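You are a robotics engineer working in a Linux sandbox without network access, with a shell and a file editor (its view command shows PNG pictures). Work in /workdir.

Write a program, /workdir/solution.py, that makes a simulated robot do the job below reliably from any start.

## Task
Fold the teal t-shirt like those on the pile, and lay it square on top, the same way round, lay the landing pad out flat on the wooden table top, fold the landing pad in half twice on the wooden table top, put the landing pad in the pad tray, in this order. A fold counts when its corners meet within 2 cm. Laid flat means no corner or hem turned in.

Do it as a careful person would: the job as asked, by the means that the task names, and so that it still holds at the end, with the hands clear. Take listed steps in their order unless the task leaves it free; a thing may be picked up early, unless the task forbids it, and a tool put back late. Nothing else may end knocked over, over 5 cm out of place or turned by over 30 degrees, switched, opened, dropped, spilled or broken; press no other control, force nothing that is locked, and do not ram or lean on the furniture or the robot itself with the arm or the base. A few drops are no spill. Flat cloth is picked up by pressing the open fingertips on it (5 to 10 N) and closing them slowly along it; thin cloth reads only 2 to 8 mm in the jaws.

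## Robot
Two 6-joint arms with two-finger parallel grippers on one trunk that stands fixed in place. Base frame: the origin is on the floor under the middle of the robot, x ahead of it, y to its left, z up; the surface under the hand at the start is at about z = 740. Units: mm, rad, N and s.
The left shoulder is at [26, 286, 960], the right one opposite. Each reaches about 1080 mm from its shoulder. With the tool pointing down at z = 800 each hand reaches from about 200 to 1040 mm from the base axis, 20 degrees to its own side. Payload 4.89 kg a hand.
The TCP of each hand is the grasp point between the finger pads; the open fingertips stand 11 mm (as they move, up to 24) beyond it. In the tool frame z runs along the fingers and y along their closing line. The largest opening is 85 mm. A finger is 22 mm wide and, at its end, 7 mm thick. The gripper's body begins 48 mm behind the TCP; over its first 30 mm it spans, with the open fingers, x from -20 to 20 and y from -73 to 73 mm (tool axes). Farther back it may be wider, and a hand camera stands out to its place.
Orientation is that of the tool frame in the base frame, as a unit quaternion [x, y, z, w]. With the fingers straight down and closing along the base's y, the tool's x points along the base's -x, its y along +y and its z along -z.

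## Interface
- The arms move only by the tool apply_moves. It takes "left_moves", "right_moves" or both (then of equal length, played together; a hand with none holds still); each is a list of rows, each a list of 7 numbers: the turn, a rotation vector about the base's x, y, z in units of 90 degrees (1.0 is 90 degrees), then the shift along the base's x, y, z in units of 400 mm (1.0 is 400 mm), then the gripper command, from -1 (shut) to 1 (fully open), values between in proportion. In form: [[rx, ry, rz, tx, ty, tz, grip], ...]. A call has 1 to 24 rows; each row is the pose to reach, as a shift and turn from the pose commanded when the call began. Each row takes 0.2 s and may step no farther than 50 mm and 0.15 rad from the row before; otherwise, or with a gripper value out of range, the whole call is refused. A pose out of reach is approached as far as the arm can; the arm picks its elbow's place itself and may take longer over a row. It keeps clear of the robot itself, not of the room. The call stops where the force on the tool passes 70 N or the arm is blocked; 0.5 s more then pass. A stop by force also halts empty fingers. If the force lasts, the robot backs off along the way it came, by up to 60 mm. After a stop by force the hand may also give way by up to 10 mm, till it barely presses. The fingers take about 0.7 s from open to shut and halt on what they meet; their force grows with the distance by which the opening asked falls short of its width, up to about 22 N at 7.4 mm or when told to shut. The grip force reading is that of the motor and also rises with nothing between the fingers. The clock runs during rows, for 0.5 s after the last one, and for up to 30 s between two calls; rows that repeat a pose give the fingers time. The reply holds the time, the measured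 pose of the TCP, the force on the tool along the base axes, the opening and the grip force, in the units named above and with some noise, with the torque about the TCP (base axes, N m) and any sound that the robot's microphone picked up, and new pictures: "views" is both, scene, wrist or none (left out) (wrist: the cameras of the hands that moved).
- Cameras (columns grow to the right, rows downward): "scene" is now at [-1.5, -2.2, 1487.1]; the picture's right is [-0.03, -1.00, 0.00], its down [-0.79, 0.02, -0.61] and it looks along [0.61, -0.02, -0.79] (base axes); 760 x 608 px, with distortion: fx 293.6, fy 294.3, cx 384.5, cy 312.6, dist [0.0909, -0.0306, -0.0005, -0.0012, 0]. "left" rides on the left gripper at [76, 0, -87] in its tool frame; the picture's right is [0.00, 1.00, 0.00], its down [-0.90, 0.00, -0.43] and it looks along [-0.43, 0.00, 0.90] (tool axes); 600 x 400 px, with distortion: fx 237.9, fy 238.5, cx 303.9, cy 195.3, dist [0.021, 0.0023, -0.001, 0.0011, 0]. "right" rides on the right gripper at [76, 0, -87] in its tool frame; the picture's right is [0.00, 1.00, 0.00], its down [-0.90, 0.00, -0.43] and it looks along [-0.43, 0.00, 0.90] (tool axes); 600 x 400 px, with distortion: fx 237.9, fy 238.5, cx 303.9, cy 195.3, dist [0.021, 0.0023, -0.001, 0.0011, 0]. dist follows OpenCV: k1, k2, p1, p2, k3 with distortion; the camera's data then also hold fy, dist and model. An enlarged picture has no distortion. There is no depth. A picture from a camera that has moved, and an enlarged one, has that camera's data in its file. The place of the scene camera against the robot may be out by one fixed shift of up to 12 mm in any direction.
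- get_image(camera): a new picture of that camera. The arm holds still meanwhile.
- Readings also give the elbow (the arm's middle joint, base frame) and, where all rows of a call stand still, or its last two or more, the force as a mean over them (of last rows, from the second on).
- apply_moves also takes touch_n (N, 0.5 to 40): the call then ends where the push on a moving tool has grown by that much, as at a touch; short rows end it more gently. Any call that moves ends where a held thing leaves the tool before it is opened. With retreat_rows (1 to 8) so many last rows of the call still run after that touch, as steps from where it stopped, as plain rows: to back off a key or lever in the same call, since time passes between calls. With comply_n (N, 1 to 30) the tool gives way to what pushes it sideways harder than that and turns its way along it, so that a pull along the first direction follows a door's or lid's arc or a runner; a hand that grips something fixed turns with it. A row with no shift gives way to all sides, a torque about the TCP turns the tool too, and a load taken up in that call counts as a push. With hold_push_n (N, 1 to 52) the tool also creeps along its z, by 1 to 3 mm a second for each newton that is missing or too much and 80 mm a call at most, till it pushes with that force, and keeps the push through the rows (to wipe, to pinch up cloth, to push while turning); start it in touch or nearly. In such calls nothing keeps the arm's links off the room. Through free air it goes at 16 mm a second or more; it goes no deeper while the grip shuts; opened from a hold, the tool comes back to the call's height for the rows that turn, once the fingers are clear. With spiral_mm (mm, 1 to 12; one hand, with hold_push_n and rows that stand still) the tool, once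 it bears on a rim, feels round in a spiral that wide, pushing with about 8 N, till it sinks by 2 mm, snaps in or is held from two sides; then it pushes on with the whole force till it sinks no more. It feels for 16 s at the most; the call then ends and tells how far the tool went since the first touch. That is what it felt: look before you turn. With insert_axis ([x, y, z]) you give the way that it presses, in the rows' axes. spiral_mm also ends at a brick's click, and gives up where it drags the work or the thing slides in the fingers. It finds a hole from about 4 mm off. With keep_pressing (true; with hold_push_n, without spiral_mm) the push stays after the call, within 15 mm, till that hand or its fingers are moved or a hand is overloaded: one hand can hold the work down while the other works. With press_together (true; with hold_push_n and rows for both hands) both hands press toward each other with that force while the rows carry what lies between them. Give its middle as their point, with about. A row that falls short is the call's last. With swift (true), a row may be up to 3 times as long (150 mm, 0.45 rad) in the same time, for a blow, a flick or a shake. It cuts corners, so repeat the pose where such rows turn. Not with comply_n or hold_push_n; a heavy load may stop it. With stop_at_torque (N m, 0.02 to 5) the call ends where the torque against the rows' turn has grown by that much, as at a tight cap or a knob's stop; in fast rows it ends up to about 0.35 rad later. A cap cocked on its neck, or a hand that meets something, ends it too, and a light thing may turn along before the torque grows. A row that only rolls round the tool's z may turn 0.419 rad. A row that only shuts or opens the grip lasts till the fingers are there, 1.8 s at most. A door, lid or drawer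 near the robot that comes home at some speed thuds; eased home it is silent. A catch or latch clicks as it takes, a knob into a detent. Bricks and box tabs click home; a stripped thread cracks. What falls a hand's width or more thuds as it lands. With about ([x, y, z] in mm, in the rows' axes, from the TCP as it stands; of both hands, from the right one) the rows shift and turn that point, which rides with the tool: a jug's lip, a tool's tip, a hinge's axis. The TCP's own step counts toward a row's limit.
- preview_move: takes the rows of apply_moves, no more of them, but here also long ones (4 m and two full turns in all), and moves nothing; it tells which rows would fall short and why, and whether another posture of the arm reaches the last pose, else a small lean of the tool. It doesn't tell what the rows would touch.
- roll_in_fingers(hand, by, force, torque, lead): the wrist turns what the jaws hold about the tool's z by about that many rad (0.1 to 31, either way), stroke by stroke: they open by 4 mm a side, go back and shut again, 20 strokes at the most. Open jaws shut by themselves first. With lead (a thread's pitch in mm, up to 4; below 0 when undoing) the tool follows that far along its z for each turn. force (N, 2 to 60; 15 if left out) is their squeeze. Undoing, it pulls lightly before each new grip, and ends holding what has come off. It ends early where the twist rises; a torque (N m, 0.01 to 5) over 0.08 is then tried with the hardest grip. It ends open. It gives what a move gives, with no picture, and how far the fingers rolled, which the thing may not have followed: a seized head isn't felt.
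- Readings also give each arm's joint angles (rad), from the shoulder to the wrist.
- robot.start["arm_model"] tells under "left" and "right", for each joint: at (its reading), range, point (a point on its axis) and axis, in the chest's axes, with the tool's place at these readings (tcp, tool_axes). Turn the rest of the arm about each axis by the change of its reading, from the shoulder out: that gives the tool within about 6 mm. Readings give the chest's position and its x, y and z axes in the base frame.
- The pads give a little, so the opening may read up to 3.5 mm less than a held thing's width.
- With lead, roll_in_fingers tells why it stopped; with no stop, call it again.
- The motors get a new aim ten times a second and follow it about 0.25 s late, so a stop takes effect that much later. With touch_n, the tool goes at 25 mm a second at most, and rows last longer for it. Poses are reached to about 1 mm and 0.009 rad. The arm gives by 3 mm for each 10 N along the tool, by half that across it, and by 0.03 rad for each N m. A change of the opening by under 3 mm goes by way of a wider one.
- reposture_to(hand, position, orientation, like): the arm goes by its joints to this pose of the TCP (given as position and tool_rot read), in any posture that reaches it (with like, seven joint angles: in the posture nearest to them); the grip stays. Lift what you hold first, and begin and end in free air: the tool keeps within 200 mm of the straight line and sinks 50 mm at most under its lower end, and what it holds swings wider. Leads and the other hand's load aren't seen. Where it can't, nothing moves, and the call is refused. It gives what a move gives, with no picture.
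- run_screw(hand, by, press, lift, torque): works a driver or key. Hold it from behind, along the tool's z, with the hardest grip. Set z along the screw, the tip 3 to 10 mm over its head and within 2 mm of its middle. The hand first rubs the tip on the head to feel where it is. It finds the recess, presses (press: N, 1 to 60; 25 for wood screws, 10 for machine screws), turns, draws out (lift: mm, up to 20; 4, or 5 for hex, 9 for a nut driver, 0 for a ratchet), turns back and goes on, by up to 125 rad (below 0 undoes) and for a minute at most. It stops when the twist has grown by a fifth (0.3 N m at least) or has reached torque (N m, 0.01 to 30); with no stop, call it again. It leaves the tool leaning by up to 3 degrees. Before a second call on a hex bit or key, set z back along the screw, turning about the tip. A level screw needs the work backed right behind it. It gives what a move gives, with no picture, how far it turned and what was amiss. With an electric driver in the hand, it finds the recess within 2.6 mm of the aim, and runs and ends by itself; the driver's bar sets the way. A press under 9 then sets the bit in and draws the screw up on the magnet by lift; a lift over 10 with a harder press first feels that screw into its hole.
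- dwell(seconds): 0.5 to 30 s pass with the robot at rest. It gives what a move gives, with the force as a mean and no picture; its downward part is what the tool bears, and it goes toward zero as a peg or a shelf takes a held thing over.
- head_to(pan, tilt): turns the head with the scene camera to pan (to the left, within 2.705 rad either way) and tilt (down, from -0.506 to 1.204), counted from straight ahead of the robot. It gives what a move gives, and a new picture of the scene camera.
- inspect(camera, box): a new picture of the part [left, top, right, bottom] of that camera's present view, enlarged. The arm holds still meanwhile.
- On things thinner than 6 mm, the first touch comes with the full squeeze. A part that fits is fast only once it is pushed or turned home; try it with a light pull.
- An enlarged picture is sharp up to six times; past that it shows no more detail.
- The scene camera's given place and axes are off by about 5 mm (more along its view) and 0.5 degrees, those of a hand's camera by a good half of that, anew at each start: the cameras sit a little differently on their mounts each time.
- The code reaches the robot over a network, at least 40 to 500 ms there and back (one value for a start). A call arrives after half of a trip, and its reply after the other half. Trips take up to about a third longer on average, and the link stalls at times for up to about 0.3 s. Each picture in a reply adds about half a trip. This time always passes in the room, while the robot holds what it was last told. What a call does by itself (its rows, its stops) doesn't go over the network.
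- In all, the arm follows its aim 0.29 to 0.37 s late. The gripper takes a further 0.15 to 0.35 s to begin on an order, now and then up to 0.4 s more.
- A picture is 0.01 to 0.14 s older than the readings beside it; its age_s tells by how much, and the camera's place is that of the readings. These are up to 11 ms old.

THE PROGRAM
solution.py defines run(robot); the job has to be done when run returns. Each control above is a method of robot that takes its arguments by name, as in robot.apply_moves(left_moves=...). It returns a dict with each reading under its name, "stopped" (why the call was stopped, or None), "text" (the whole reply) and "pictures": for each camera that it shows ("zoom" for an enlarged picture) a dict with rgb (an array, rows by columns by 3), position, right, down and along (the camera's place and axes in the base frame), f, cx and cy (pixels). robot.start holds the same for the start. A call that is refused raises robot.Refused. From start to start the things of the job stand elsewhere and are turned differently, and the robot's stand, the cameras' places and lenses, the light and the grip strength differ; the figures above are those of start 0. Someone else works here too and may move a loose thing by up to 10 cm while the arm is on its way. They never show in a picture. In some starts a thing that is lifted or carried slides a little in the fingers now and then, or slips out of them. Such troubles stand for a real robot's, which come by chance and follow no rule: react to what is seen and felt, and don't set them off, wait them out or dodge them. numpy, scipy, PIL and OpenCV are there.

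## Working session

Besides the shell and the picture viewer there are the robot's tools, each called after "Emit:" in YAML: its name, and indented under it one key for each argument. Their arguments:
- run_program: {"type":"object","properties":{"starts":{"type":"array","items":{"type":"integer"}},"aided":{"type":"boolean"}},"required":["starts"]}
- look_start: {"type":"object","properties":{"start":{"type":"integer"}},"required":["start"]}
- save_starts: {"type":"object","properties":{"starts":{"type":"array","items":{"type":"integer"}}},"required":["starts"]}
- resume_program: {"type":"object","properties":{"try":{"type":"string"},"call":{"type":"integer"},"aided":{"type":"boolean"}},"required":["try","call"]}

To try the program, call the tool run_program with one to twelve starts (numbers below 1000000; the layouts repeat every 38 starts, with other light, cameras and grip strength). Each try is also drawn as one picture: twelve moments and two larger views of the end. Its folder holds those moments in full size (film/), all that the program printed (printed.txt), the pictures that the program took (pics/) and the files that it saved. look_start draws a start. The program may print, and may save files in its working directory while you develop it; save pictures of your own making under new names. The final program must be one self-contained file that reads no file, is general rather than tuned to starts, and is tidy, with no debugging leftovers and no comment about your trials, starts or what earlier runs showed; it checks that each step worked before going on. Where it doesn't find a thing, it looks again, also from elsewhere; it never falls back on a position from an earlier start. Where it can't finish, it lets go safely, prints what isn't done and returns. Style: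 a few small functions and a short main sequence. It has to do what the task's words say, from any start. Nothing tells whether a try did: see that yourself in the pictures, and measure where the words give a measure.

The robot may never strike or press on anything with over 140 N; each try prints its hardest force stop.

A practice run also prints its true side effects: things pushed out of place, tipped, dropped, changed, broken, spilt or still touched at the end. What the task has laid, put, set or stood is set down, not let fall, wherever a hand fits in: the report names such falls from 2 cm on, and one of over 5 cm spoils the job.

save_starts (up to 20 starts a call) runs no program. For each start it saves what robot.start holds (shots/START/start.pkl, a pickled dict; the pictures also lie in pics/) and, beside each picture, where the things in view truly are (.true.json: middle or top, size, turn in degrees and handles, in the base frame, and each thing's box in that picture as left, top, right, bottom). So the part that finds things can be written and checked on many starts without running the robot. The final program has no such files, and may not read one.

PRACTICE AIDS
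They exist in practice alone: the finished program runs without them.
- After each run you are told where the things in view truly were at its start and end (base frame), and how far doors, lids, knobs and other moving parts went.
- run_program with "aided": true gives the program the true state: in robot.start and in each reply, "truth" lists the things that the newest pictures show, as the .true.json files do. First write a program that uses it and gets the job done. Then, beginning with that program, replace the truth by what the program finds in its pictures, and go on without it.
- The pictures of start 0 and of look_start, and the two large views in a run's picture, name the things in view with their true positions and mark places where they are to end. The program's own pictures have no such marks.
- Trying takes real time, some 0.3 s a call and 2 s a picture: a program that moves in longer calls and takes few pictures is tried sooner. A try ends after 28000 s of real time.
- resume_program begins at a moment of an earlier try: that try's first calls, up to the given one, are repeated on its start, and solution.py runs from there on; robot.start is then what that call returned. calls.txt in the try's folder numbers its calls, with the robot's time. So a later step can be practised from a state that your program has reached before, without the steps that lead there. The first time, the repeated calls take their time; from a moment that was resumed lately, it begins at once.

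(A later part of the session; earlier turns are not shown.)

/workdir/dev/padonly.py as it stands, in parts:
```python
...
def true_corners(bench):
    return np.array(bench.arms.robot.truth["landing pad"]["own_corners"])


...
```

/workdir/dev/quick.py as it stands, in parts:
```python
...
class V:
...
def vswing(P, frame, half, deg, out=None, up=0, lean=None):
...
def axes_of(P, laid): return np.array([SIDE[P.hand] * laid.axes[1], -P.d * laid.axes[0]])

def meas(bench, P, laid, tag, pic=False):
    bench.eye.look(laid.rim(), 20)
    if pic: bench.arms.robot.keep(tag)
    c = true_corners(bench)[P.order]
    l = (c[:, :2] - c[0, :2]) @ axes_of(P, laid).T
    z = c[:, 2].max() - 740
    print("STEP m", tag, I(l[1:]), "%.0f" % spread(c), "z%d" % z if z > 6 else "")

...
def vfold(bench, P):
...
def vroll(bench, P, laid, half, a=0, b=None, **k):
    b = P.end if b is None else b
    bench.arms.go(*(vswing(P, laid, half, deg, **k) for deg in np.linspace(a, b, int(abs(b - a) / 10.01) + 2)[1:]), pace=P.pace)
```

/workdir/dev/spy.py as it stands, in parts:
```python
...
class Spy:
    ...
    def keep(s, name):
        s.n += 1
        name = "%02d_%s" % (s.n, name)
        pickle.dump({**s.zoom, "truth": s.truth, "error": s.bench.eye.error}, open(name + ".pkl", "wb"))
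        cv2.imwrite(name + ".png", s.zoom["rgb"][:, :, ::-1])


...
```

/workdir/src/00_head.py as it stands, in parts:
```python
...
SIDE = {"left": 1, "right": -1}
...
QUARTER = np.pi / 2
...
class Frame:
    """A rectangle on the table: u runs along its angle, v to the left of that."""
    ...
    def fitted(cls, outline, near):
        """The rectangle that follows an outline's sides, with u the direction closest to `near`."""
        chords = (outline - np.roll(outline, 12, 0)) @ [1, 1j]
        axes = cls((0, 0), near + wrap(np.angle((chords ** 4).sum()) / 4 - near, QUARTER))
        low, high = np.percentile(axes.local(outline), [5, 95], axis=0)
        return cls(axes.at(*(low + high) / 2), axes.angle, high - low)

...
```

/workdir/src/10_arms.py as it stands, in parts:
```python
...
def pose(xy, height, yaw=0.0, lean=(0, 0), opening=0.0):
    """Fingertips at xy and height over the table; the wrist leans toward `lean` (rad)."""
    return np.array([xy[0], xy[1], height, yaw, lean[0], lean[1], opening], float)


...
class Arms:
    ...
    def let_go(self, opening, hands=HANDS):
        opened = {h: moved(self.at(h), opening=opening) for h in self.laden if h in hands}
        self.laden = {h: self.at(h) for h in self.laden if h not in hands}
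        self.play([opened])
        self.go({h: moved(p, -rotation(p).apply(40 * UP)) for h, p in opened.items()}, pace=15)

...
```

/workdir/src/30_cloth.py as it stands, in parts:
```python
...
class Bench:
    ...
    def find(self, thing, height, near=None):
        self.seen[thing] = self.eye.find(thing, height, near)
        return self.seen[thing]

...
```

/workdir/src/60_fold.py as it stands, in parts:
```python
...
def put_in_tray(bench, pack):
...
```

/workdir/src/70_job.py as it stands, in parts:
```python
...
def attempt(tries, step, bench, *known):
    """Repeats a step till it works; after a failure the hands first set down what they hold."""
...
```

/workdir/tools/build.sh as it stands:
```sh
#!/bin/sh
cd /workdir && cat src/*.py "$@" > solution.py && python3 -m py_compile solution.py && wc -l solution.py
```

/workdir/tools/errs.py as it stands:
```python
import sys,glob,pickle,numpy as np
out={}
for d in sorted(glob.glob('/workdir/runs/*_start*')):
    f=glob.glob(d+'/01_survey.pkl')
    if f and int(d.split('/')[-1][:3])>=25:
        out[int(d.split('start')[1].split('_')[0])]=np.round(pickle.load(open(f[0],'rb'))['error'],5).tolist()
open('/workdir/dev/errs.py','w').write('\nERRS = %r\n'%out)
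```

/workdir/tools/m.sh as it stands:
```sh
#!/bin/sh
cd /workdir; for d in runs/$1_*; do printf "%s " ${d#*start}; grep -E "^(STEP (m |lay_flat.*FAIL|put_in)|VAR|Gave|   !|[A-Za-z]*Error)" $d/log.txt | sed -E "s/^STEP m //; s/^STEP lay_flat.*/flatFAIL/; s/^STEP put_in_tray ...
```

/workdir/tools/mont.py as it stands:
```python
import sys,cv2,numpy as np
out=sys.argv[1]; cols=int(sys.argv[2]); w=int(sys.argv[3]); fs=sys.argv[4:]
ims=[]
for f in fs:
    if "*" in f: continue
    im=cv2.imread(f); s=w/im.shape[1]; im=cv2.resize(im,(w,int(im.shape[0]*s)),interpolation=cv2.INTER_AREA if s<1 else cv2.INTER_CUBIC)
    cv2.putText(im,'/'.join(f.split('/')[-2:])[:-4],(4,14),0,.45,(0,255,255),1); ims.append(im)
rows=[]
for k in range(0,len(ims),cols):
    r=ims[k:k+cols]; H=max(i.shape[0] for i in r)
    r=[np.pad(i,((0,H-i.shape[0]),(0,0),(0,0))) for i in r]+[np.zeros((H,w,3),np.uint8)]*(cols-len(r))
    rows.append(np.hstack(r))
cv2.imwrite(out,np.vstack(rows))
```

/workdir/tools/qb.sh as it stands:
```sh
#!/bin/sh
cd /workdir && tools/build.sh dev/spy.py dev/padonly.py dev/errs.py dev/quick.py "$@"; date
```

Emit:
run_program:
  starts: [76,78,79,80,116,117,118,140,89,92,98,114]
  aided: true

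```text
start 76: the program ran to its end; ended at 89 s after 48 calls; force stops 0; side effects: landing pad is still touched; picture: runs/058_start76/film.png
truly, at the start (base frame, mm): teal t-shirt middle [606.0, -300.0, 742.0], its own corners (two of the hem, then the upper outer ends) [[375.0, -133.0, 742.0], [375.0, -466.0, 742.0], [721.0, -552.0, 743.0], [721.0, -47.0, 743.0]], the middle of its top edge [809.0, -300.0, 742.0], 100% lying open; landing pad middle [520.0, 118.0, 741.0], its own corners [[302.0, 285.0, 731.0], [355.0, -93.0, 741.0], [729.0, -44.0, 744.0], [675.0, 334.0, 741.0]], 100% lying open; wooden table top top [705.0, -300.0, 740.0], turned -90.0 degrees; pad tray top [910.0, 336.0, 744.0], turned -171.0 degrees
truly, at the end (base frame, mm): teal t-shirt middle [549.0, -940.0, 769.0], its own corners (two of the hem, then the upper outer ends) [[467.0, -882.0, 742.0], [471.0, -964.0, 742.0], [530.0, -971.0, 741.0], [539.0, -867.0, 741.0]], the middle of its top edge [662.0, -928.0, 751.0], 20% lying open; landing pad middle [498.0, -207.0, 743.0], its own corners [[308.0, -223.0, 659.0], [395.0, -289.0, 745.0], [756.0, -256.0, 747.0], [478.0, -193.0, 741.0]], 39% lying open; wooden table top top [705.0, -300.0, 740.0], turned -90.0 degrees; pad tray top [910.0, 336.0, 744.0], turned -171.0 degrees

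start 78: the program ran to its end; ended at 156 s after 65 calls; force stops 0; side effects: none; picture: runs/058_start78/film.png
truly, at the start (base frame, mm): teal t-shirt middle [506.0, -150.0, 742.0], its own corners (two of the hem, then the upper outer ends) [[275.0, 17.0, 742.0], [275.0, -317.0, 742.0], [621.0, -402.0, 743.0], [621.0, 102.0, 743.0]], the middle of its top edge [709.0, -150.0, 742.0], 100% lying open; landing pad middle [399.0, 246.0, 740.0], its own corners [[210.0, 445.0, 731.0], [207.0, 63.0, 728.0], [581.0, 54.0, 747.0], [586.0, 435.0, 741.0]], 100% lying open; wooden table top top [605.0, -150.0, 740.0], turned -90.0 degrees; pad tray top [803.0, 288.0, 744.0], turned -163.0 degrees; pad tray middle [803.0, 288.0, 757.0], turned -163.0 degrees; folded teal t-shirt middle [445.0, -555.0, 771.0], turned -89.0 degrees; folded teal t-shirt middle [455.0, -551.0, 750.0], turned -91.0 degrees
truly, at the end (base frame, mm): teal t-shirt middle [448.0, -777.0, 777.0], its own corners (two of the hem, then the upper outer ends) [[384.0, -766.0, 742.0], [362.0, -836.0, 742.0], [452.0, -856.0, 741.0], [431.0, -747.0, 741.0]], the middle of its top edge [482.0, -716.0, 742.0], 20% lying open; landing pad middle [495.0, -108.0, 745.0], its own corners [[565.0, -220.0, 741.0], [527.0, -228.0, 741.0], [516.0, -237.0, 743.0], [543.0, -217.0, 741.0]], 30% lying open; wooden table top top [605.0, -150.0, 740.0], turned -90.0 degrees; pad tray top [803.0, 288.0, 744.0], turned -163.0 degrees; folded teal t-shirt middle [445.0, -555.0, 771.0], turned -89.0 degrees; folded teal t-shirt middle [455.0, -551.0, 750.0], turned -91.0 degrees

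start 79: the program ran to its end; ended at 153 s after 69 calls; force stops 0; side effects: none; picture: runs/058_start79/film.png
truly, at the start (base frame, mm): teal t-shirt middle [606.0, -150.0, 742.0], its own corners (two of the hem, then the upper outer ends) [[375.0, 17.0, 742.0], [375.0, -316.0, 742.0], [721.0, -402.0, 743.0], [721.0, 102.0, 743.0]], the middle of its top edge [809.0, -150.0, 742.0], 100% lying open; landing pad middle [483.0, 261.0, 739.0], its own corners [[313.0, 435.0, 686.0], [313.0, 56.0, 731.0], [686.0, 92.0, 748.0], [644.0, 471.0, 741.0]], 100% lying open; wooden table top top [705.0, -150.0, 740.0], turned -90.0 degrees; pad tray top [868.0, 253.0, 744.0], turned 1.0 degrees; pad tray middle [868.0, 253.0, 757.0], turned 1.0 degrees; folded teal t-shirt middle [545.0, -555.0, 771.0], turned -89.0 degrees; folded teal t-shirt middle [555.0, -551.0, 750.0], turned -91.0 degrees
truly, at the end (base frame, mm): teal t-shirt middle [553.0, -765.0, 771.0], its own corners (two of the hem, then the upper outer ends) [[499.0, -804.0, 741.0], [478.0, -854.0, 742.0], [538.0, -855.0, 741.0], [521.0, -757.0, 741.0]], the middle of its top edge [602.0, -835.0, 742.0], 22% lying open; landing pad middle [475.0, -102.0, 750.0], its own corners [[415.0, -186.0, 745.0], [535.0, -221.0, 741.0], [526.0, -228.0, 742.0], [467.0, -77.0, 743.0]], 26% lying open; wooden table top top [705.0, -150.0, 740.0], turned -90.0 degrees; pad tray top [868.0, 253.0, 744.0], turned 1.0 degrees; folded teal t-shirt middle [545.0, -555.0, 771.0], turned -89.0 degrees; folded teal t-shirt middle [555.0, -551.0, 750.0], turned -91.0 degrees

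start 80: the program ran to its end; ended at 154 s after 71 calls; force stops 0; side effects: none; picture: runs/058_start80/film.png
truly, at the start (base frame, mm): teal t-shirt middle [606.0, -300.0, 742.0], its own corners (two of the hem, then the upper outer ends) [[375.0, -133.0, 742.0], [375.0, -466.0, 742.0], [721.0, -552.0, 743.0], [721.0, -47.0, 742.0]], the middle of its top edge [809.0, -300.0, 742.0], 100% lying open; landing pad middle [531.0, 105.0, 741.0], its own corners [[324.0, 289.0, 741.0], [350.0, -92.0, 741.0], [727.0, -72.0, 746.0], [702.0, 308.0, 741.0]], 100% lying open; wooden table top top [705.0, -300.0, 740.0], turned -90.0 degrees; pad tray top [895.0, 173.0, 744.0], turned -64.0 degrees; pad tray middle [895.0, 173.0, 757.0], turned -64.0 degrees; folded teal t-shirt middle [545.0, -704.0, 771.0], turned -89.0 degrees; folded teal t-shirt middle [555.0, -700.0, 750.0], turned -91.0 degrees
truly, at the end (base frame, mm): teal t-shirt middle [540.0, -937.0, 778.0], its own corners (two of the hem, then the upper outer ends) [[500.0, -940.0, 741.0], [437.0, -991.0, 742.0], [567.0, -1027.0, 741.0], [527.0, -901.0, 741.0]], the middle of its top edge [568.0, -920.0, 742.0], 19% lying open; landing pad middle [486.0, -85.0, 746.0], its own corners [[545.0, -200.0, 741.0], [525.0, -199.0, 741.0], [519.0, -207.0, 741.0], [488.0, -182.0, 745.0]], 27% lying open; wooden table top top [705.0, -300.0, 740.0], turned -90.0 degrees; pad tray top [895.0, 173.0, 744.0], turned -64.0 degrees; folded teal t-shirt middle [545.0, -704.0, 771.0], turned -89.0 degrees; folded teal t-shirt middle [555.0, -700.0, 750.0], turned -91.0 degrees

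start 116: the program ran to its end; ended at 158 s after 73 calls; force stops 0; side effects: none; picture: runs/058_start116/film.png
truly, at the start (base frame, mm): teal t-shirt middle [506.0, -150.0, 742.0], its own corners (two of the hem, then the upper outer ends) [[275.0, 17.0, 742.0], [275.0, -317.0, 742.0], [621.0, -402.0, 743.0], [621.0, 102.0, 743.0]], the middle of its top edge [709.0, -150.0, 742.0], 100% lying open; landing pad middle [399.0, 246.0, 740.0], its own corners [[210.0, 445.0, 731.0], [207.0, 63.0, 728.0], [581.0, 54.0, 747.0], [586.0, 435.0, 741.0]], 100% lying open; wooden table top top [605.0, -150.0, 740.0], turned -90.0 degrees; pad tray top [803.0, 288.0, 744.0], turned -163.0 degrees; pad tray middle [803.0, 288.0, 757.0], turned -163.0 degrees
truly, at the end (base frame, mm): teal t-shirt middle [445.0, -789.0, 775.0], its own corners (two of the hem, then the upper outer ends) [[400.0, -775.0, 741.0], [354.0, -837.0, 741.0], [462.0, -897.0, 741.0], [432.0, -735.0, 741.0]], the middle of its top edge [489.0, -730.0, 743.0], 20% lying open; landing pad middle [474.0, -116.0, 746.0], its own corners [[471.0, -231.0, 744.0], [513.0, -235.0, 741.0], [503.0, -241.0, 741.0], [453.0, -215.0, 744.0]], 26% lying open; wooden table top top [605.0, -150.0, 740.0], turned -90.0 degrees; pad tray top [803.0, 288.0, 744.0], turned -163.0 degrees; folded teal t-shirt middle [445.0, -555.0, 771.0], turned -89.0 degrees; folded teal t-shirt middle [455.0, -551.0, 750.0], turned -91.0 degrees

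start 117: the program ran to its end; ended at 127 s after 63 calls; force stops 0; side effects: none; picture: runs/058_start117/film.png
truly, at the start (base frame, mm): teal t-shirt middle [606.0, -150.0, 742.0], its own corners (two of the hem, then the upper outer ends) [[375.0, 17.0, 742.0], [375.0, -316.0, 742.0], [721.0, -402.0, 743.0], [721.0, 102.0, 743.0]], the middle of its top edge [809.0, -150.0, 742.0], 100% lying open; landing pad middle [483.0, 261.0, 739.0], its own corners [[313.0, 435.0, 686.0], [313.0, 56.0, 731.0], [686.0, 92.0, 748.0], [644.0, 471.0, 741.0]], 100% lying open; wooden table top top [705.0, -150.0, 740.0], turned -90.0 degrees; pad tray top [868.0, 253.0, 744.0], turned 1.0 degrees; pad tray middle [868.0, 253.0, 757.0], turned 1.0 degrees; folded teal t-shirt middle [545.0, -555.0, 771.0], turned -89.0 degrees; folded teal t-shirt middle [555.0, -551.0, 750.0], turned -91.0 degrees
truly, at the end (base frame, mm): teal t-shirt middle [548.0, -772.0, 776.0], its own corners (two of the hem, then the upper outer ends) [[467.0, -760.0, 742.0], [475.0, -843.0, 742.0], [556.0, -860.0, 741.0], [538.0, -750.0, 741.0]], the middle of its top edge [583.0, -726.0, 741.0], 19% lying open; landing pad middle [487.0, -116.0, 745.0], its own corners [[540.0, -239.0, 742.0], [525.0, -228.0, 741.0], [516.0, -237.0, 742.0], [514.0, -235.0, 743.0]], 28% lying open; wooden table top top [705.0, -150.0, 740.0], turned -90.0 degrees; pad tray top [868.0, 253.0, 744.0], turned 1.0 degrees; folded teal t-shirt middle [545.0, -555.0, 771.0], turned -89.0 degrees; folded teal t-shirt middle [555.0, -551.0, 750.0], turned -91.0 degrees

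start 118: the program ran to its end; ended at 116 s after 52 calls; force stops 0; side effects: landing pad is still touched; picture: runs/058_start118/film.png
truly, at the start (base frame, mm): teal t-shirt middle [606.0, -300.0, 742.0], its own corners (two of the hem, then the upper outer ends) [[375.0, -133.0, 742.0], [375.0, -467.0, 742.0], [721.0, -552.0, 743.0], [721.0, -48.0, 742.0]], the middle of its top edge [809.0, -300.0, 742.0], 100% lying open; landing pad middle [531.0, 105.0, 741.0], its own corners [[324.0, 289.0, 741.0], [350.0, -92.0, 741.0], [727.0, -73.0, 746.0], [702.0, 308.0, 741.0]], 100% lying open; wooden table top top [705.0, -300.0, 740.0], turned -90.0 degrees; pad tray top [895.0, 173.0, 744.0], turned -64.0 degrees; pad tray middle [895.0, 173.0, 757.0], turned -64.0 degrees
truly, at the end (base frame, mm): teal t-shirt middle [543.0, -943.0, 771.0], its own corners (two of the hem, then the upper outer ends) [[497.0, -936.0, 741.0], [443.0, -972.0, 742.0], [563.0, -1032.0, 741.0], [533.0, -912.0, 741.0]], the middle of its top edge [561.0, -892.0, 749.0], 19% lying open; landing pad middle [489.0, -87.0, 748.0], its own corners [[531.0, -215.0, 743.0], [523.0, -200.0, 741.0], [515.0, -207.0, 741.0], [541.0, -197.0, 741.0]], 28% lying open; wooden table top top [705.0, -300.0, 740.0], turned -90.0 degrees; pad tray top [895.0, 173.0, 744.0], turned -64.0 degrees; folded teal t-shirt middle [545.0, -705.0, 771.0], turned -89.0 degrees; folded teal t-shirt middle [555.0, -701.0, 750.0], turned -91.0 degrees

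start 140: the program ran to its end; ended at 132 s after 69 calls; force stops 0; side effects: none; picture: runs/058_start140/film.png
truly, at the start (base frame, mm): teal t-shirt middle [656.0, -150.0, 742.0], its own corners (two of the hem, then the upper outer ends) [[425.0, 17.0, 742.0], [425.0, -316.0, 742.0], [771.0, -402.0, 743.0], [771.0, 102.0, 743.0]], the middle of its top edge [859.0, -150.0, 742.0], 100% lying open; landing pad middle [526.0, 272.0, 737.0], its own corners [[388.0, 513.0, 741.0], [364.0, 145.0, 656.0], [652.0, 39.0, 741.0], [752.0, 408.0, 741.0]], 98% lying open; wooden table top top [755.0, -150.0, 740.0], turned -90.0 degrees; pad tray top [966.0, 351.0, 744.0], turned 84.0 degrees; pad tray middle [966.0, 351.0, 757.0], turned 84.0 degrees
truly, at the end (base frame, mm): teal t-shirt middle [598.0, -767.0, 772.0], its own corners (two of the hem, then the upper outer ends) [[520.0, -758.0, 742.0], [526.0, -846.0, 742.0], [601.0, -815.0, 741.0], [598.0, -717.0, 741.0]], the middle of its top edge [680.0, -828.0, 742.0], 19% lying open; landing pad middle [543.0, -88.0, 745.0], its own corners [[578.0, -219.0, 742.0], [584.0, -197.0, 741.0], [575.0, -207.0, 741.0], [562.0, -211.0, 741.0]], 28% lying open; wooden table top top [755.0, -150.0, 740.0], turned -90.0 degrees; pad tray top [966.0, 351.0, 744.0], turned 84.0 degrees; folded teal t-shirt middle [595.0, -555.0, 771.0], turned -89.0 degrees; folded teal t-shirt middle [605.0, -551.0, 750.0], turned -91.0 degrees

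start 89: the program ran to its end; ended at 177 s after 91 calls; force stops 0; side effects: none; picture: runs/058_start89/film.png
truly, at the start (base frame, mm): teal t-shirt middle [656.0, -150.0, 742.0], its own corners (two of the hem, then the upper outer ends) [[425.0, 17.0, 742.0], [425.0, -316.0, 742.0], [771.0, -402.0, 743.0], [771.0, 102.0, 743.0]], the middle of its top edge [859.0, -150.0, 742.0], 100% lying open; landing pad middle [537.0, 264.0, 739.0], its own corners [[363.0, 434.0, 687.0], [367.0, 57.0, 738.0], [742.0, 98.0, 748.0], [695.0, 477.0, 741.0]], 100% lying open; wooden table top top [755.0, -150.0, 740.0], turned -90.0 degrees; pad tray top [918.0, 357.0, 744.0], turned -106.0 degrees; folded teal t-shirt middle [595.0, -555.0, 771.0], turned -89.0 degrees; folded teal t-shirt middle [605.0, -551.0, 750.0], turned -91.0 degrees
truly, at the end (base frame, mm): teal t-shirt middle [597.0, -777.0, 777.0], its own corners (two of the hem, then the upper outer ends) [[544.0, -773.0, 741.0], [480.0, -829.0, 742.0], [611.0, -871.0, 741.0], [583.0, -736.0, 741.0]], the middle of its top edge [615.0, -725.0, 747.0], 20% lying open; landing pad middle [525.0, 28.0, 745.0], its own corners [[431.0, 122.0, 741.0], [444.0, 117.0, 743.0], [450.0, 127.0, 744.0], [435.0, 102.0, 741.0]], 28% lying open; wooden table top top [755.0, -150.0, 740.0], turned -90.0 degrees; pad tray top [918.0, 357.0, 744.0], turned -106.0 degrees; folded teal t-shirt middle [595.0, -555.0, 771.0], turned -89.0 degrees; folded teal t-shirt middle [605.0, -551.0, 750.0], turned -91.0 degrees

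start 92: the program ran to its end; ended at 151 s after 77 calls; force stops 1, the hardest at 70 N; side effects: none; picture: runs/058_start92/film.png
truly, at the start (base frame, mm): teal t-shirt middle [606.0, -200.0, 742.0], its own corners (two of the hem, then the upper outer ends) [[375.0, -33.0, 742.0], [375.0, -366.0, 742.0], [721.0, -452.0, 743.0], [721.0, 52.0, 743.0]], the middle of its top edge [809.0, -200.0, 742.0], 100% lying open; landing pad middle [511.0, 218.0, 741.0], its own corners [[309.0, 405.0, 733.0], [327.0, 24.0, 741.0], [705.0, 38.0, 751.0], [685.0, 418.0, 741.0]], 100% lying open; wooden table top top [705.0, -200.0, 740.0], turned -90.0 degrees; pad tray top [870.0, 402.0, 744.0], turned 13.0 degrees
truly, at the end (base frame, mm): teal t-shirt middle [554.0, -826.0, 779.0], its own corners (two of the hem, then the upper outer ends) [[485.0, -821.0, 742.0], [456.0, -847.0, 742.0], [576.0, -909.0, 741.0], [552.0, -822.0, 741.0]], the middle of its top edge [563.0, -745.0, 745.0], 18% lying open; landing pad middle [506.0, 23.0, 748.0], its own corners [[404.0, 122.0, 743.0], [470.0, 115.0, 744.0], [473.0, 126.0, 744.0], [416.0, 113.0, 741.0]], 27% lying open; wooden table top top [705.0, -200.0, 740.0], turned -90.0 degrees; pad tray top [870.0, 402.0, 744.0], turned 13.0 degrees; folded teal t-shirt middle [545.0, -605.0, 771.0], turned -89.0 degrees; folded teal t-shirt middle [555.0, -601.0, 750.0], turned -91.0 degrees

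start 98: the program ran to its end; ended at 138 s after 73 calls; force stops 0; side effects: none; picture: runs/058_start98/film.png
truly, at the start (base frame, mm): teal t-shirt middle [656.0, -250.0, 742.0], its own corners (two of the hem, then the upper outer ends) [[425.0, -83.0, 742.0], [425.0, -416.0, 742.0], [771.0, -502.0, 743.0], [771.0, 3.0, 743.0]], the middle of its top edge [859.0, -250.0, 742.0], 100% lying open; landing pad middle [545.0, 165.0, 739.0], its own corners [[396.0, 399.0, 741.0], [366.0, 26.0, 683.0], [683.0, -58.0, 753.0], [764.0, 313.0, 741.0]], 100% lying open; wooden table top top [755.0, -250.0, 740.0], turned -90.0 degrees; pad tray top [905.0, 350.0, 744.0], turned 34.0 degrees; pad tray middle [905.0, 350.0, 757.0], turned 34.0 degrees; folded teal t-shirt middle [595.0, -654.0, 771.0], turned -89.0 degrees; folded teal t-shirt middle [605.0, -650.0, 750.0], turned -91.0 degrees
truly, at the end (base frame, mm): teal t-shirt middle [598.0, -888.0, 776.0], its own corners (two of the hem, then the upper outer ends) [[538.0, -868.0, 741.0], [512.0, -935.0, 742.0], [608.0, -971.0, 741.0], [586.0, -855.0, 741.0]], the middle of its top edge [619.0, -850.0, 742.0], 18% lying open; landing pad middle [535.0, 94.0, 746.0], its own corners [[572.0, 220.0, 741.0], [563.0, 207.0, 746.0], [545.0, 223.0, 743.0], [580.0, 208.0, 743.0]], 29% lying open; wooden table top top [755.0, -250.0, 740.0], turned -90.0 degrees; pad tray top [905.0, 350.0, 744.0], turned 34.0 degrees; folded teal t-shirt middle [595.0, -654.0, 771.0], turned -89.0 degrees; folded teal t-shirt middle [605.0, -650.0, 750.0], turned -91.0 degrees

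start 114: the program ran to its end; ended at 152 s after 69 calls; force stops 0; side effects: none; picture: runs/058_start114/film.png
truly, at the start (base frame, mm): teal t-shirt middle [606.0, -300.0, 742.0], its own corners (two of the hem, then the upper outer ends) [[375.0, -133.0, 742.0], [375.0, -466.0, 742.0], [721.0, -552.0, 743.0], [721.0, -47.0, 743.0]], the middle of its top edge [809.0, -300.0, 742.0], 100% lying open; landing pad middle [520.0, 118.0, 741.0], its own corners [[302.0, 285.0, 731.0], [355.0, -93.0, 741.0], [729.0, -44.0, 744.0], [675.0, 334.0, 741.0]], 100% lying open; wooden table top top [705.0, -300.0, 740.0], turned -90.0 degrees; pad tray top [910.0, 336.0, 744.0], turned -171.0 degrees; folded teal t-shirt middle [545.0, -704.0, 771.0], turned -89.0 degrees
truly, at the end (base frame, mm): teal t-shirt middle [546.0, -928.0, 777.0], its own corners (two of the hem, then the upper outer ends) [[474.0, -907.0, 741.0], [457.0, -986.0, 742.0], [564.0, -1020.0, 741.0], [537.0, -896.0, 741.0]], the middle of its top edge [573.0, -883.0, 743.0], 19% lying open; landing pad middle [500.0, 87.0, 749.0], its own corners [[543.0, 218.0, 741.0], [494.0, 185.0, 748.0], [472.0, 195.0, 744.0], [547.0, 211.0, 744.0]], 27% lying open; wooden table top top [705.0, -300.0, 740.0], turned -90.0 degrees; pad tray top [910.0, 336.0, 744.0], turned -171.0 degrees; folded teal t-shirt middle [545.0, -704.0, 771.0], turned -89.0 degrees; folded teal t-shirt middle [555.0, -700.0, 750.0], turned -91.0 degrees
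```

```bash
cd /workdir; tools/m.sh 058; python3 tools/mont.py my/m.png 4 400 runs/058_*/*_end.png
```

```text
114 {hand:right,ends:(-0.6,0.1),hang:(-0.6,0.6)};pairs [8,0] [2,-10] #48;roll (8,0 10,5 35,-2) 36 z8;an185 (8,0 -2,20 24,10) 28 z8;ou8 (8,0 -6,22 19,11) 27 z7;up80 (8,0 -14,73 5,59) 77 z8;free (8,0 -14,73 5,59) 77 z8;
116 {high:35};pairs [-8,2] [-16,-3] #48;roll (-10,5 -8,0 -27,-1) 27;up80 (-10,5 -13,62 -33,67) 75;free (-10,5 -13,62 -33,67) 75;pinched (-10,5 -13,62 -18,38) 64;A (-10,6 -11,62 -17,39) 63;
117 {lean:0};pairs [-11,3] [-20,-7] #48;roll (-11,4 -11,7 -27,0) 27;lean (-11,4 -11,7 -28,2) 28;free (-11,4 -11,7 -28,2) 28;B (-12,4 -11,6 -2,-18) 26;
118 {lean:-0.9};pairs [-7,1] [-17,-1] #49;   ! call 52 left hand out of reach,approached as far as the arm can:row 13 (row 13:the arm would meet the robots body; short by 4.0 mm and 0.017 rad);Gave up an arm was held up;
140 {end:170};pairs [-9,0] [-24,-5] #50;roll (-11,2 15,-23 -2,-30) 36;an175 (-13,2 4,-14 -17,-16) 24;an180 (-13,2 -9,-2 -32,-2) 32;an185 (-13,3 -23,13 -46,15) 48;free (-13,3 -23,13 -45,16) 48;D (-13,3 -23,13 -22,-5) 26;
76 {};   ! call 23 stopped in row 24 (left hand):the held thing left the tool; the commanded pose is now the measured one;flatFAIL;   ! call 40 right hand out of reach,approached as far as the arm can:row 2 (row 2:the arm would meet the robots body; short by 6.0 mm and 0.0 rad);flatFAIL;   ! call 48 right hand out of reach,approached as far as the arm can:row 3 (row 3:the arm would meet the robots body; short by 24.0 mm and 0.0 rad);flatFAIL;Gave up an arm was held up;
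78 {rad:-20};pairs [-8,2] [-13,-3] #49;roll (-13,5 -5,-2 -29,0) 29;re130 (-13,5 -12,3 -31,1) 31;free (-13,5 -12,3 -31,1) 31;B (-13,5 17,-9 25,-30) 52;
79 {high:100};pairs [-8,2] [-17,-5] #49;roll (-10,4 101,62 -32,0) 146;up120 (-10,5 98,125 -20,139) 161;free (-10,5 98,125 -21,139) 161;D (-10,5 94,129 -27,122) 162;
80 {high:140};pairs [-9,0] [-18,-4] #49;roll (-10,1 19,-6 -21,-1) 40;re130 (-11,1 -3,41 -21,0) 44;free (-10,1 -3,41 -21,0) 44;pinched (-11,1 -4,40 2,-17) 57;F (-10,1 -3,41 9,-18) 60;
89 {hand:right,d:-1};flatFAIL;pairs [-19,-4] [-6,-10] #75;roll (-20,-4 6,-8 1,-5) 26;ou7 (-20,-4 4,-8 -3,-5) 24;ou14 (-20,-4 1,-8 -9,-4) 21;an186 (-20,-4 -16,9 -26,15) 30;free (-20,-4 -15,9 -25,15) 29;
92 {hand:right,d:-1,ends:(0.1,-0.6),hang:(-0.6,0.6)};   ! call 27 stopped in row 7 (left hand):the force on the tool passed its limit at 70 N (the readings are from after the stop); the commanded pose is;pairs [-9,-12] [-5,-7] #57;roll (-9,-12 19,-16 10,-14) 28;an185 (-9,-12 8,-5 -2,-1) 18;ou8 (-9,-12 6,-5 -8,0) 17;up80 (-9,-12 -3,54 -13,57) 69;free (-9,-12 -2,54 -13,57) 69;
98 {hand:right};pairs [19,-6] [9,-2] #57;roll (14,-1 12,2 36,-5) 36 z7;ou7 (14,-1 6,4 30,-2) 30 z7;ou14 (14,-1 4,3 28,-3) 29 z7;an186 (14,-1 -16,23 7,14) 39;free (14,-1 -16,22 7,14) 38;
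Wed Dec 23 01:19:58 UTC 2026
```

View /workdir/my/m.png

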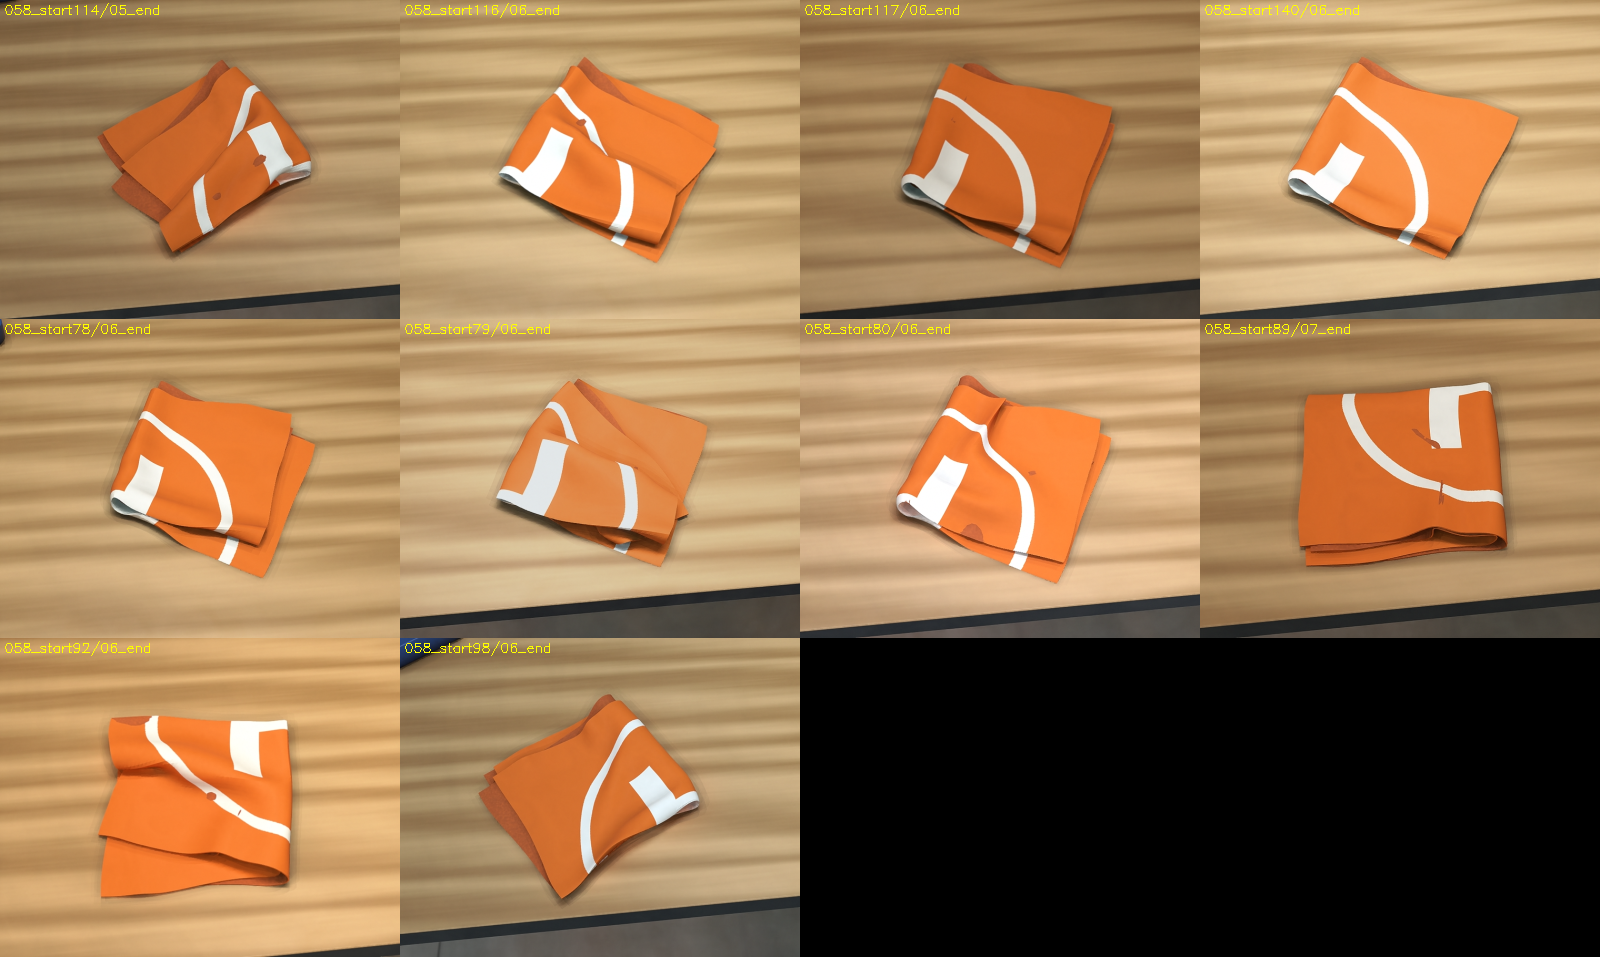

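```bash
cd /workdir
grep -v TRUE runs/058_start76/log.txt | sed -n '12,50p' | cut -c1-170; grep STEP runs/058_start89/log.txt | head -5 | cut -c1-200; python3 tools/mont.py my/m.png 4 400 runs/058_start76/*lay_flat.png runs/058_start89/02*png
```

```text
       #20 t=36 w=106 l [666,264,766] F[1,0,7] o4.9 g5 r [703,9,766] F[-2,2,7] o3.4 g6
       #21 t=38 w=109 l [665,264,819] F[0,-1,-1] o4.3 g3 r [702,7,818] F[-1,1,0] o3.2 g4
       #22 t=40 w=112 l [665,267,824] F[0,-3,-1] o5.2 g6 r [703,2,824] F[1,2,0] o3.5 g5
   ! call 23 stopped in row 24 (left hand): the held thing left the tool; the commanded pose is now the measured one
       #23 t=45 w=123 l [411,116,1226] F[1,0,0] o0.0 g21 r [418,-155,1225] F[0,0,0] o3.1 g4
       #24 t=48 w=129 l [340,74,1223] F[0,0,0] o0.0 g22 r [339,-192,1226] F[0,1,-1] o3.1 g4
       #25 t=53 w=140 l [629,73,855] F[0,1,0] o0.0 g22 r [632,-196,852] F[0,0,0] o3.1 g3
       #26 t=55 w=147 l [721,72,776] F[0,1,0] o0.0 g21 r [718,-194,776] F[-1,0,0] o3.1 g4
       #27 t=56 w=150 l [721,73,766] F[0,0,1] o0.0 g22 r [718,-193,767] F[-2,1,5] o3.1 g4
   hold #28 t=59 w=157 l [742,99,760] F[-3,-1,5] o54.0 g1 r [738,-222,762] F[-2,0,5] o54.4 g1
       #29 t=60 w=160 l [742,99,760] F[-3,0,6] o54.0 g1 r [738,-222,762] F[-3,0,5] o54.4 g1
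       #30 t=62 w=162 l [743,98,798] F[0,1,0] o53.6 g0 r [739,-222,800] F[1,-1,0] o54.0 g0
STEP hang_out t=62 [0,0] 0.00 size [0,0] sides [174,109,363,285] diag [450,127] turn 0.2 top 26 open 0.39 ok
       #31 t=66 w=165 l [559,581,1064] F[0,1,0] o0.0 g21 r [557,-679,1062] F[0,-1,0] o0.2 g22
STEP lay_flat t=66 [523,-212] -0.11 size [461,165] sides [173,109,363,285] diag [449,127] turn 0.2 top 26 open 0.39 FAIL the pad does not lie flat
lay_flat: the pad does not lie flat
BEGIN lay_flat #33
BEGIN draw_out #37
       #38 t=73 w=179 l [315,-171,830] F[-1,0,0] o0.0 g22 r [327,-267,832] F[0,0,0] o0.2 g22
   ! call 40 right hand out of reach, approached as far as the arm can: row 2 (row 2: the arm would meet the robot's body; short by 6.0 mm and 0.0 rad)
       #40 t=75 w=181 l [313,-172,787] F[0,0,0] o0.0 g22 r [325,-268,792] F[0,0,0] o0.2 g22
STEP draw_out t=75 [523,-212] -0.11 size [461,165] sides [173,109,363,285] diag [449,127] turn 0.2 top 26 open 0.39 FAIL an arm was held up
STEP lay_flat t=75 [523,-212] -0.11 size [461,165] sides [173,109,363,285] diag [449,127] turn 0.2 top 26 open 0.39 FAIL an arm was held up
lay_flat: an arm was held up
BEGIN lay_flat #40
       #41 t=80 w=185 l [558,579,1063] F[1,0,0] o0.0 g22 r [560,-679,1064] F[0,1,0] o0.2 g21
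BEGIN draw_out #45
       #46 t=87 w=192 l [313,-172,831] F[0,0,0] o0.0 g22 r [326,-264,830] F[-1,0,-1] o0.2 g22
   ! call 48 right hand out of reach, approached as far as the arm can: row 3 (row 3: the arm would meet the robot's body; short by 24.0 mm and 0.0 rad)
       #48 t=88 w=195 l [318,-172,765] F[0,0,0] o0.0 g21 r [325,-266,790] F[0,0,0] o0.2 g21
STEP draw_out t=88 [523,-212] -0.11 size [461,165] sides [173,109,363,285] diag [449,127] turn 0.2 top 26 open 0.39 FAIL an arm was held up
STEP lay_flat t=88 [523,-212] -0.11 size [461,165] sides [173,109,363,285] diag [449,127] turn 0.2 top 26 open 0.39 FAIL an arm was held up
lay_flat: an arm was held up
Gave up an arm was held up
STEP hang_out t=65 [0,0] 0.00 size [0,0] sides [360,379,378,378] diag [537,520] turn 0.0 top 14 open 1.00 ok
STEP lay_flat t=70 [633,-34] 0.01 size [382,380] sides [360,379,378,378] diag [537,520] turn 0.0 top 14 open 1.00 FAIL the pad does not lie flat
STEP hang_out t=110 [633,-34] 0.01 size [382,380] sides [372,379,377,373] diag [535,527] turn -0.0 top 5 open 1.00 ok
STEP lay_flat t=114 [617,-36] -0.00 size [382,380] sides [372,379,377,373] diag [535,527] turn -0.0 top 5 open 1.00 ok
STEP m pairs [-19,-4] [-6,-10] #75
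```

View /workdir/my/m.png

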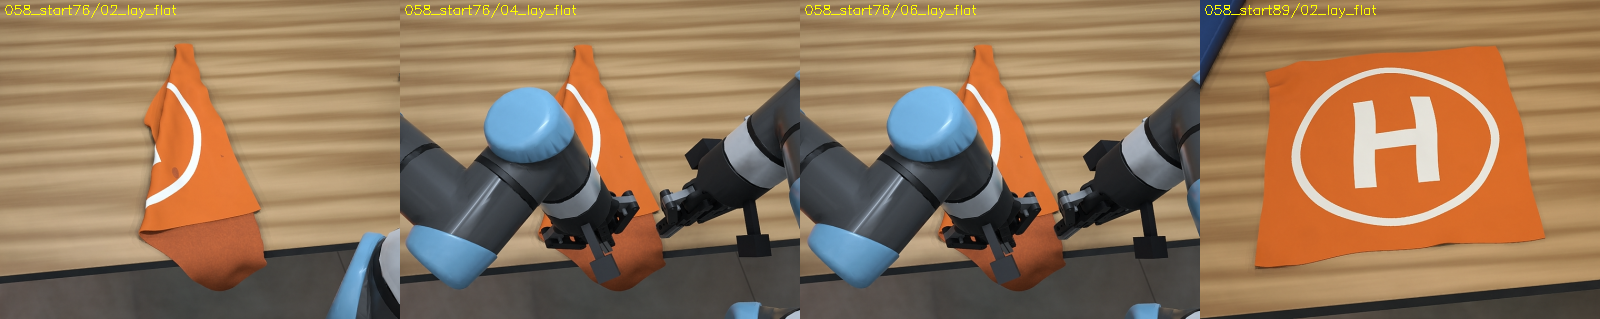

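```bash
cd /workdir; cp dev/x.py dev/v58.py
cat >> dev/quick.py <<'E'

def tread(bench, P, laid, u, v, z, du, dv=0):
    arms, h = bench.arms, P.hand
    ax = axes_of(P, laid); tip = true_corners(bench)[P.order[0], :2]
    at = lambda f, z: {h: pose(tip + (u + f * du, v + f * dv) @ ax, z, laid.angle)}
    arms.go(at(0, 70)); arms.go(at(0, z), pace=12); meas(bench, P, laid, "down")
    for f in (0.5, 1): arms.go(at(f, z), pace=5); meas(bench, P, laid, "+")
    arms.go(at(1, 70), pace=12); meas(bench, P, laid, "off")

def trial(bench):
    print("VAR", P.__dict__)
    attempt(3, lay_flat, bench)
    laid, half = vfold(bench, P)
    vroll(bench, P, laid, half); meas(bench, P, laid, "roll", True)
    go = lambda **k: bench.arms.go(vswing(P, laid, half, P.end, **k), pace=15)
    for a in getattr(P, "then", "").split():
        if a[:2] == "an": P.end = int(a[2:])
        if a[:2] == "ou": P.out = int(a[2:])
        go(); meas(bench, P, laid, a)
    bench.arms.let_go(26)
    for t in getattr(P, "T", []): tread(bench, P, laid, *t)
    pack = Frame.fitted(bench.find("pad", 10), laid.angle + SIDE[P.hand] * QUARTER); bench.arms.robot.keep("end")
    if P.hand == "left": put_in_tray(bench, pack)
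E
cat > dev/x.py <<'E'

STARTS = [76, 78, 79, 80, 116, 117, 118, 140, 89, 92, 98, 114]
VAR = STARTS.index(K); BUDGET = 220
F = dict(hand="right", d=-1, hang=(-0.6, 0.6))
P = [V(out=-10, rad=-15, then="an182"), V(out=-20, rad=-15, then="an182"), V(out=-30, rad=-15, high=45),
     V(ends=(-0.6, 0), out=-10, rad=-15, high=45, then="an183", T=[(135, 25, 12, 14)]), V(ends=(-0.6, 0.3), out=-15, high=40, then="an185", T=[(145, 60, 16, 14)]),
     V(high=45, T=[(135, 95, 12, 14)]), V(high=45, T=[(140, 140, 16, 12, 12)]), V(high=45, T=[(135, 60, 12, 14)]),
     V(hang=(-0.3, 0.3), out=-15, high=45, T=[(120, 60, 9, 14)]), V(hang=(0, 0.6), out=-15, high=45, lean=0),
     V(ends=(0.1, -0.6), us=(-10, -4), out=16, end=184, then="ou26", **F), V(ends=(-0.3, -0.3), out=10, end=183, high=45, then="ou20", **F)][VAR]
E
tools/qb.sh dev/x.py
```

```text
1144 solution.py
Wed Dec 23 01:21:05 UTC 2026
```

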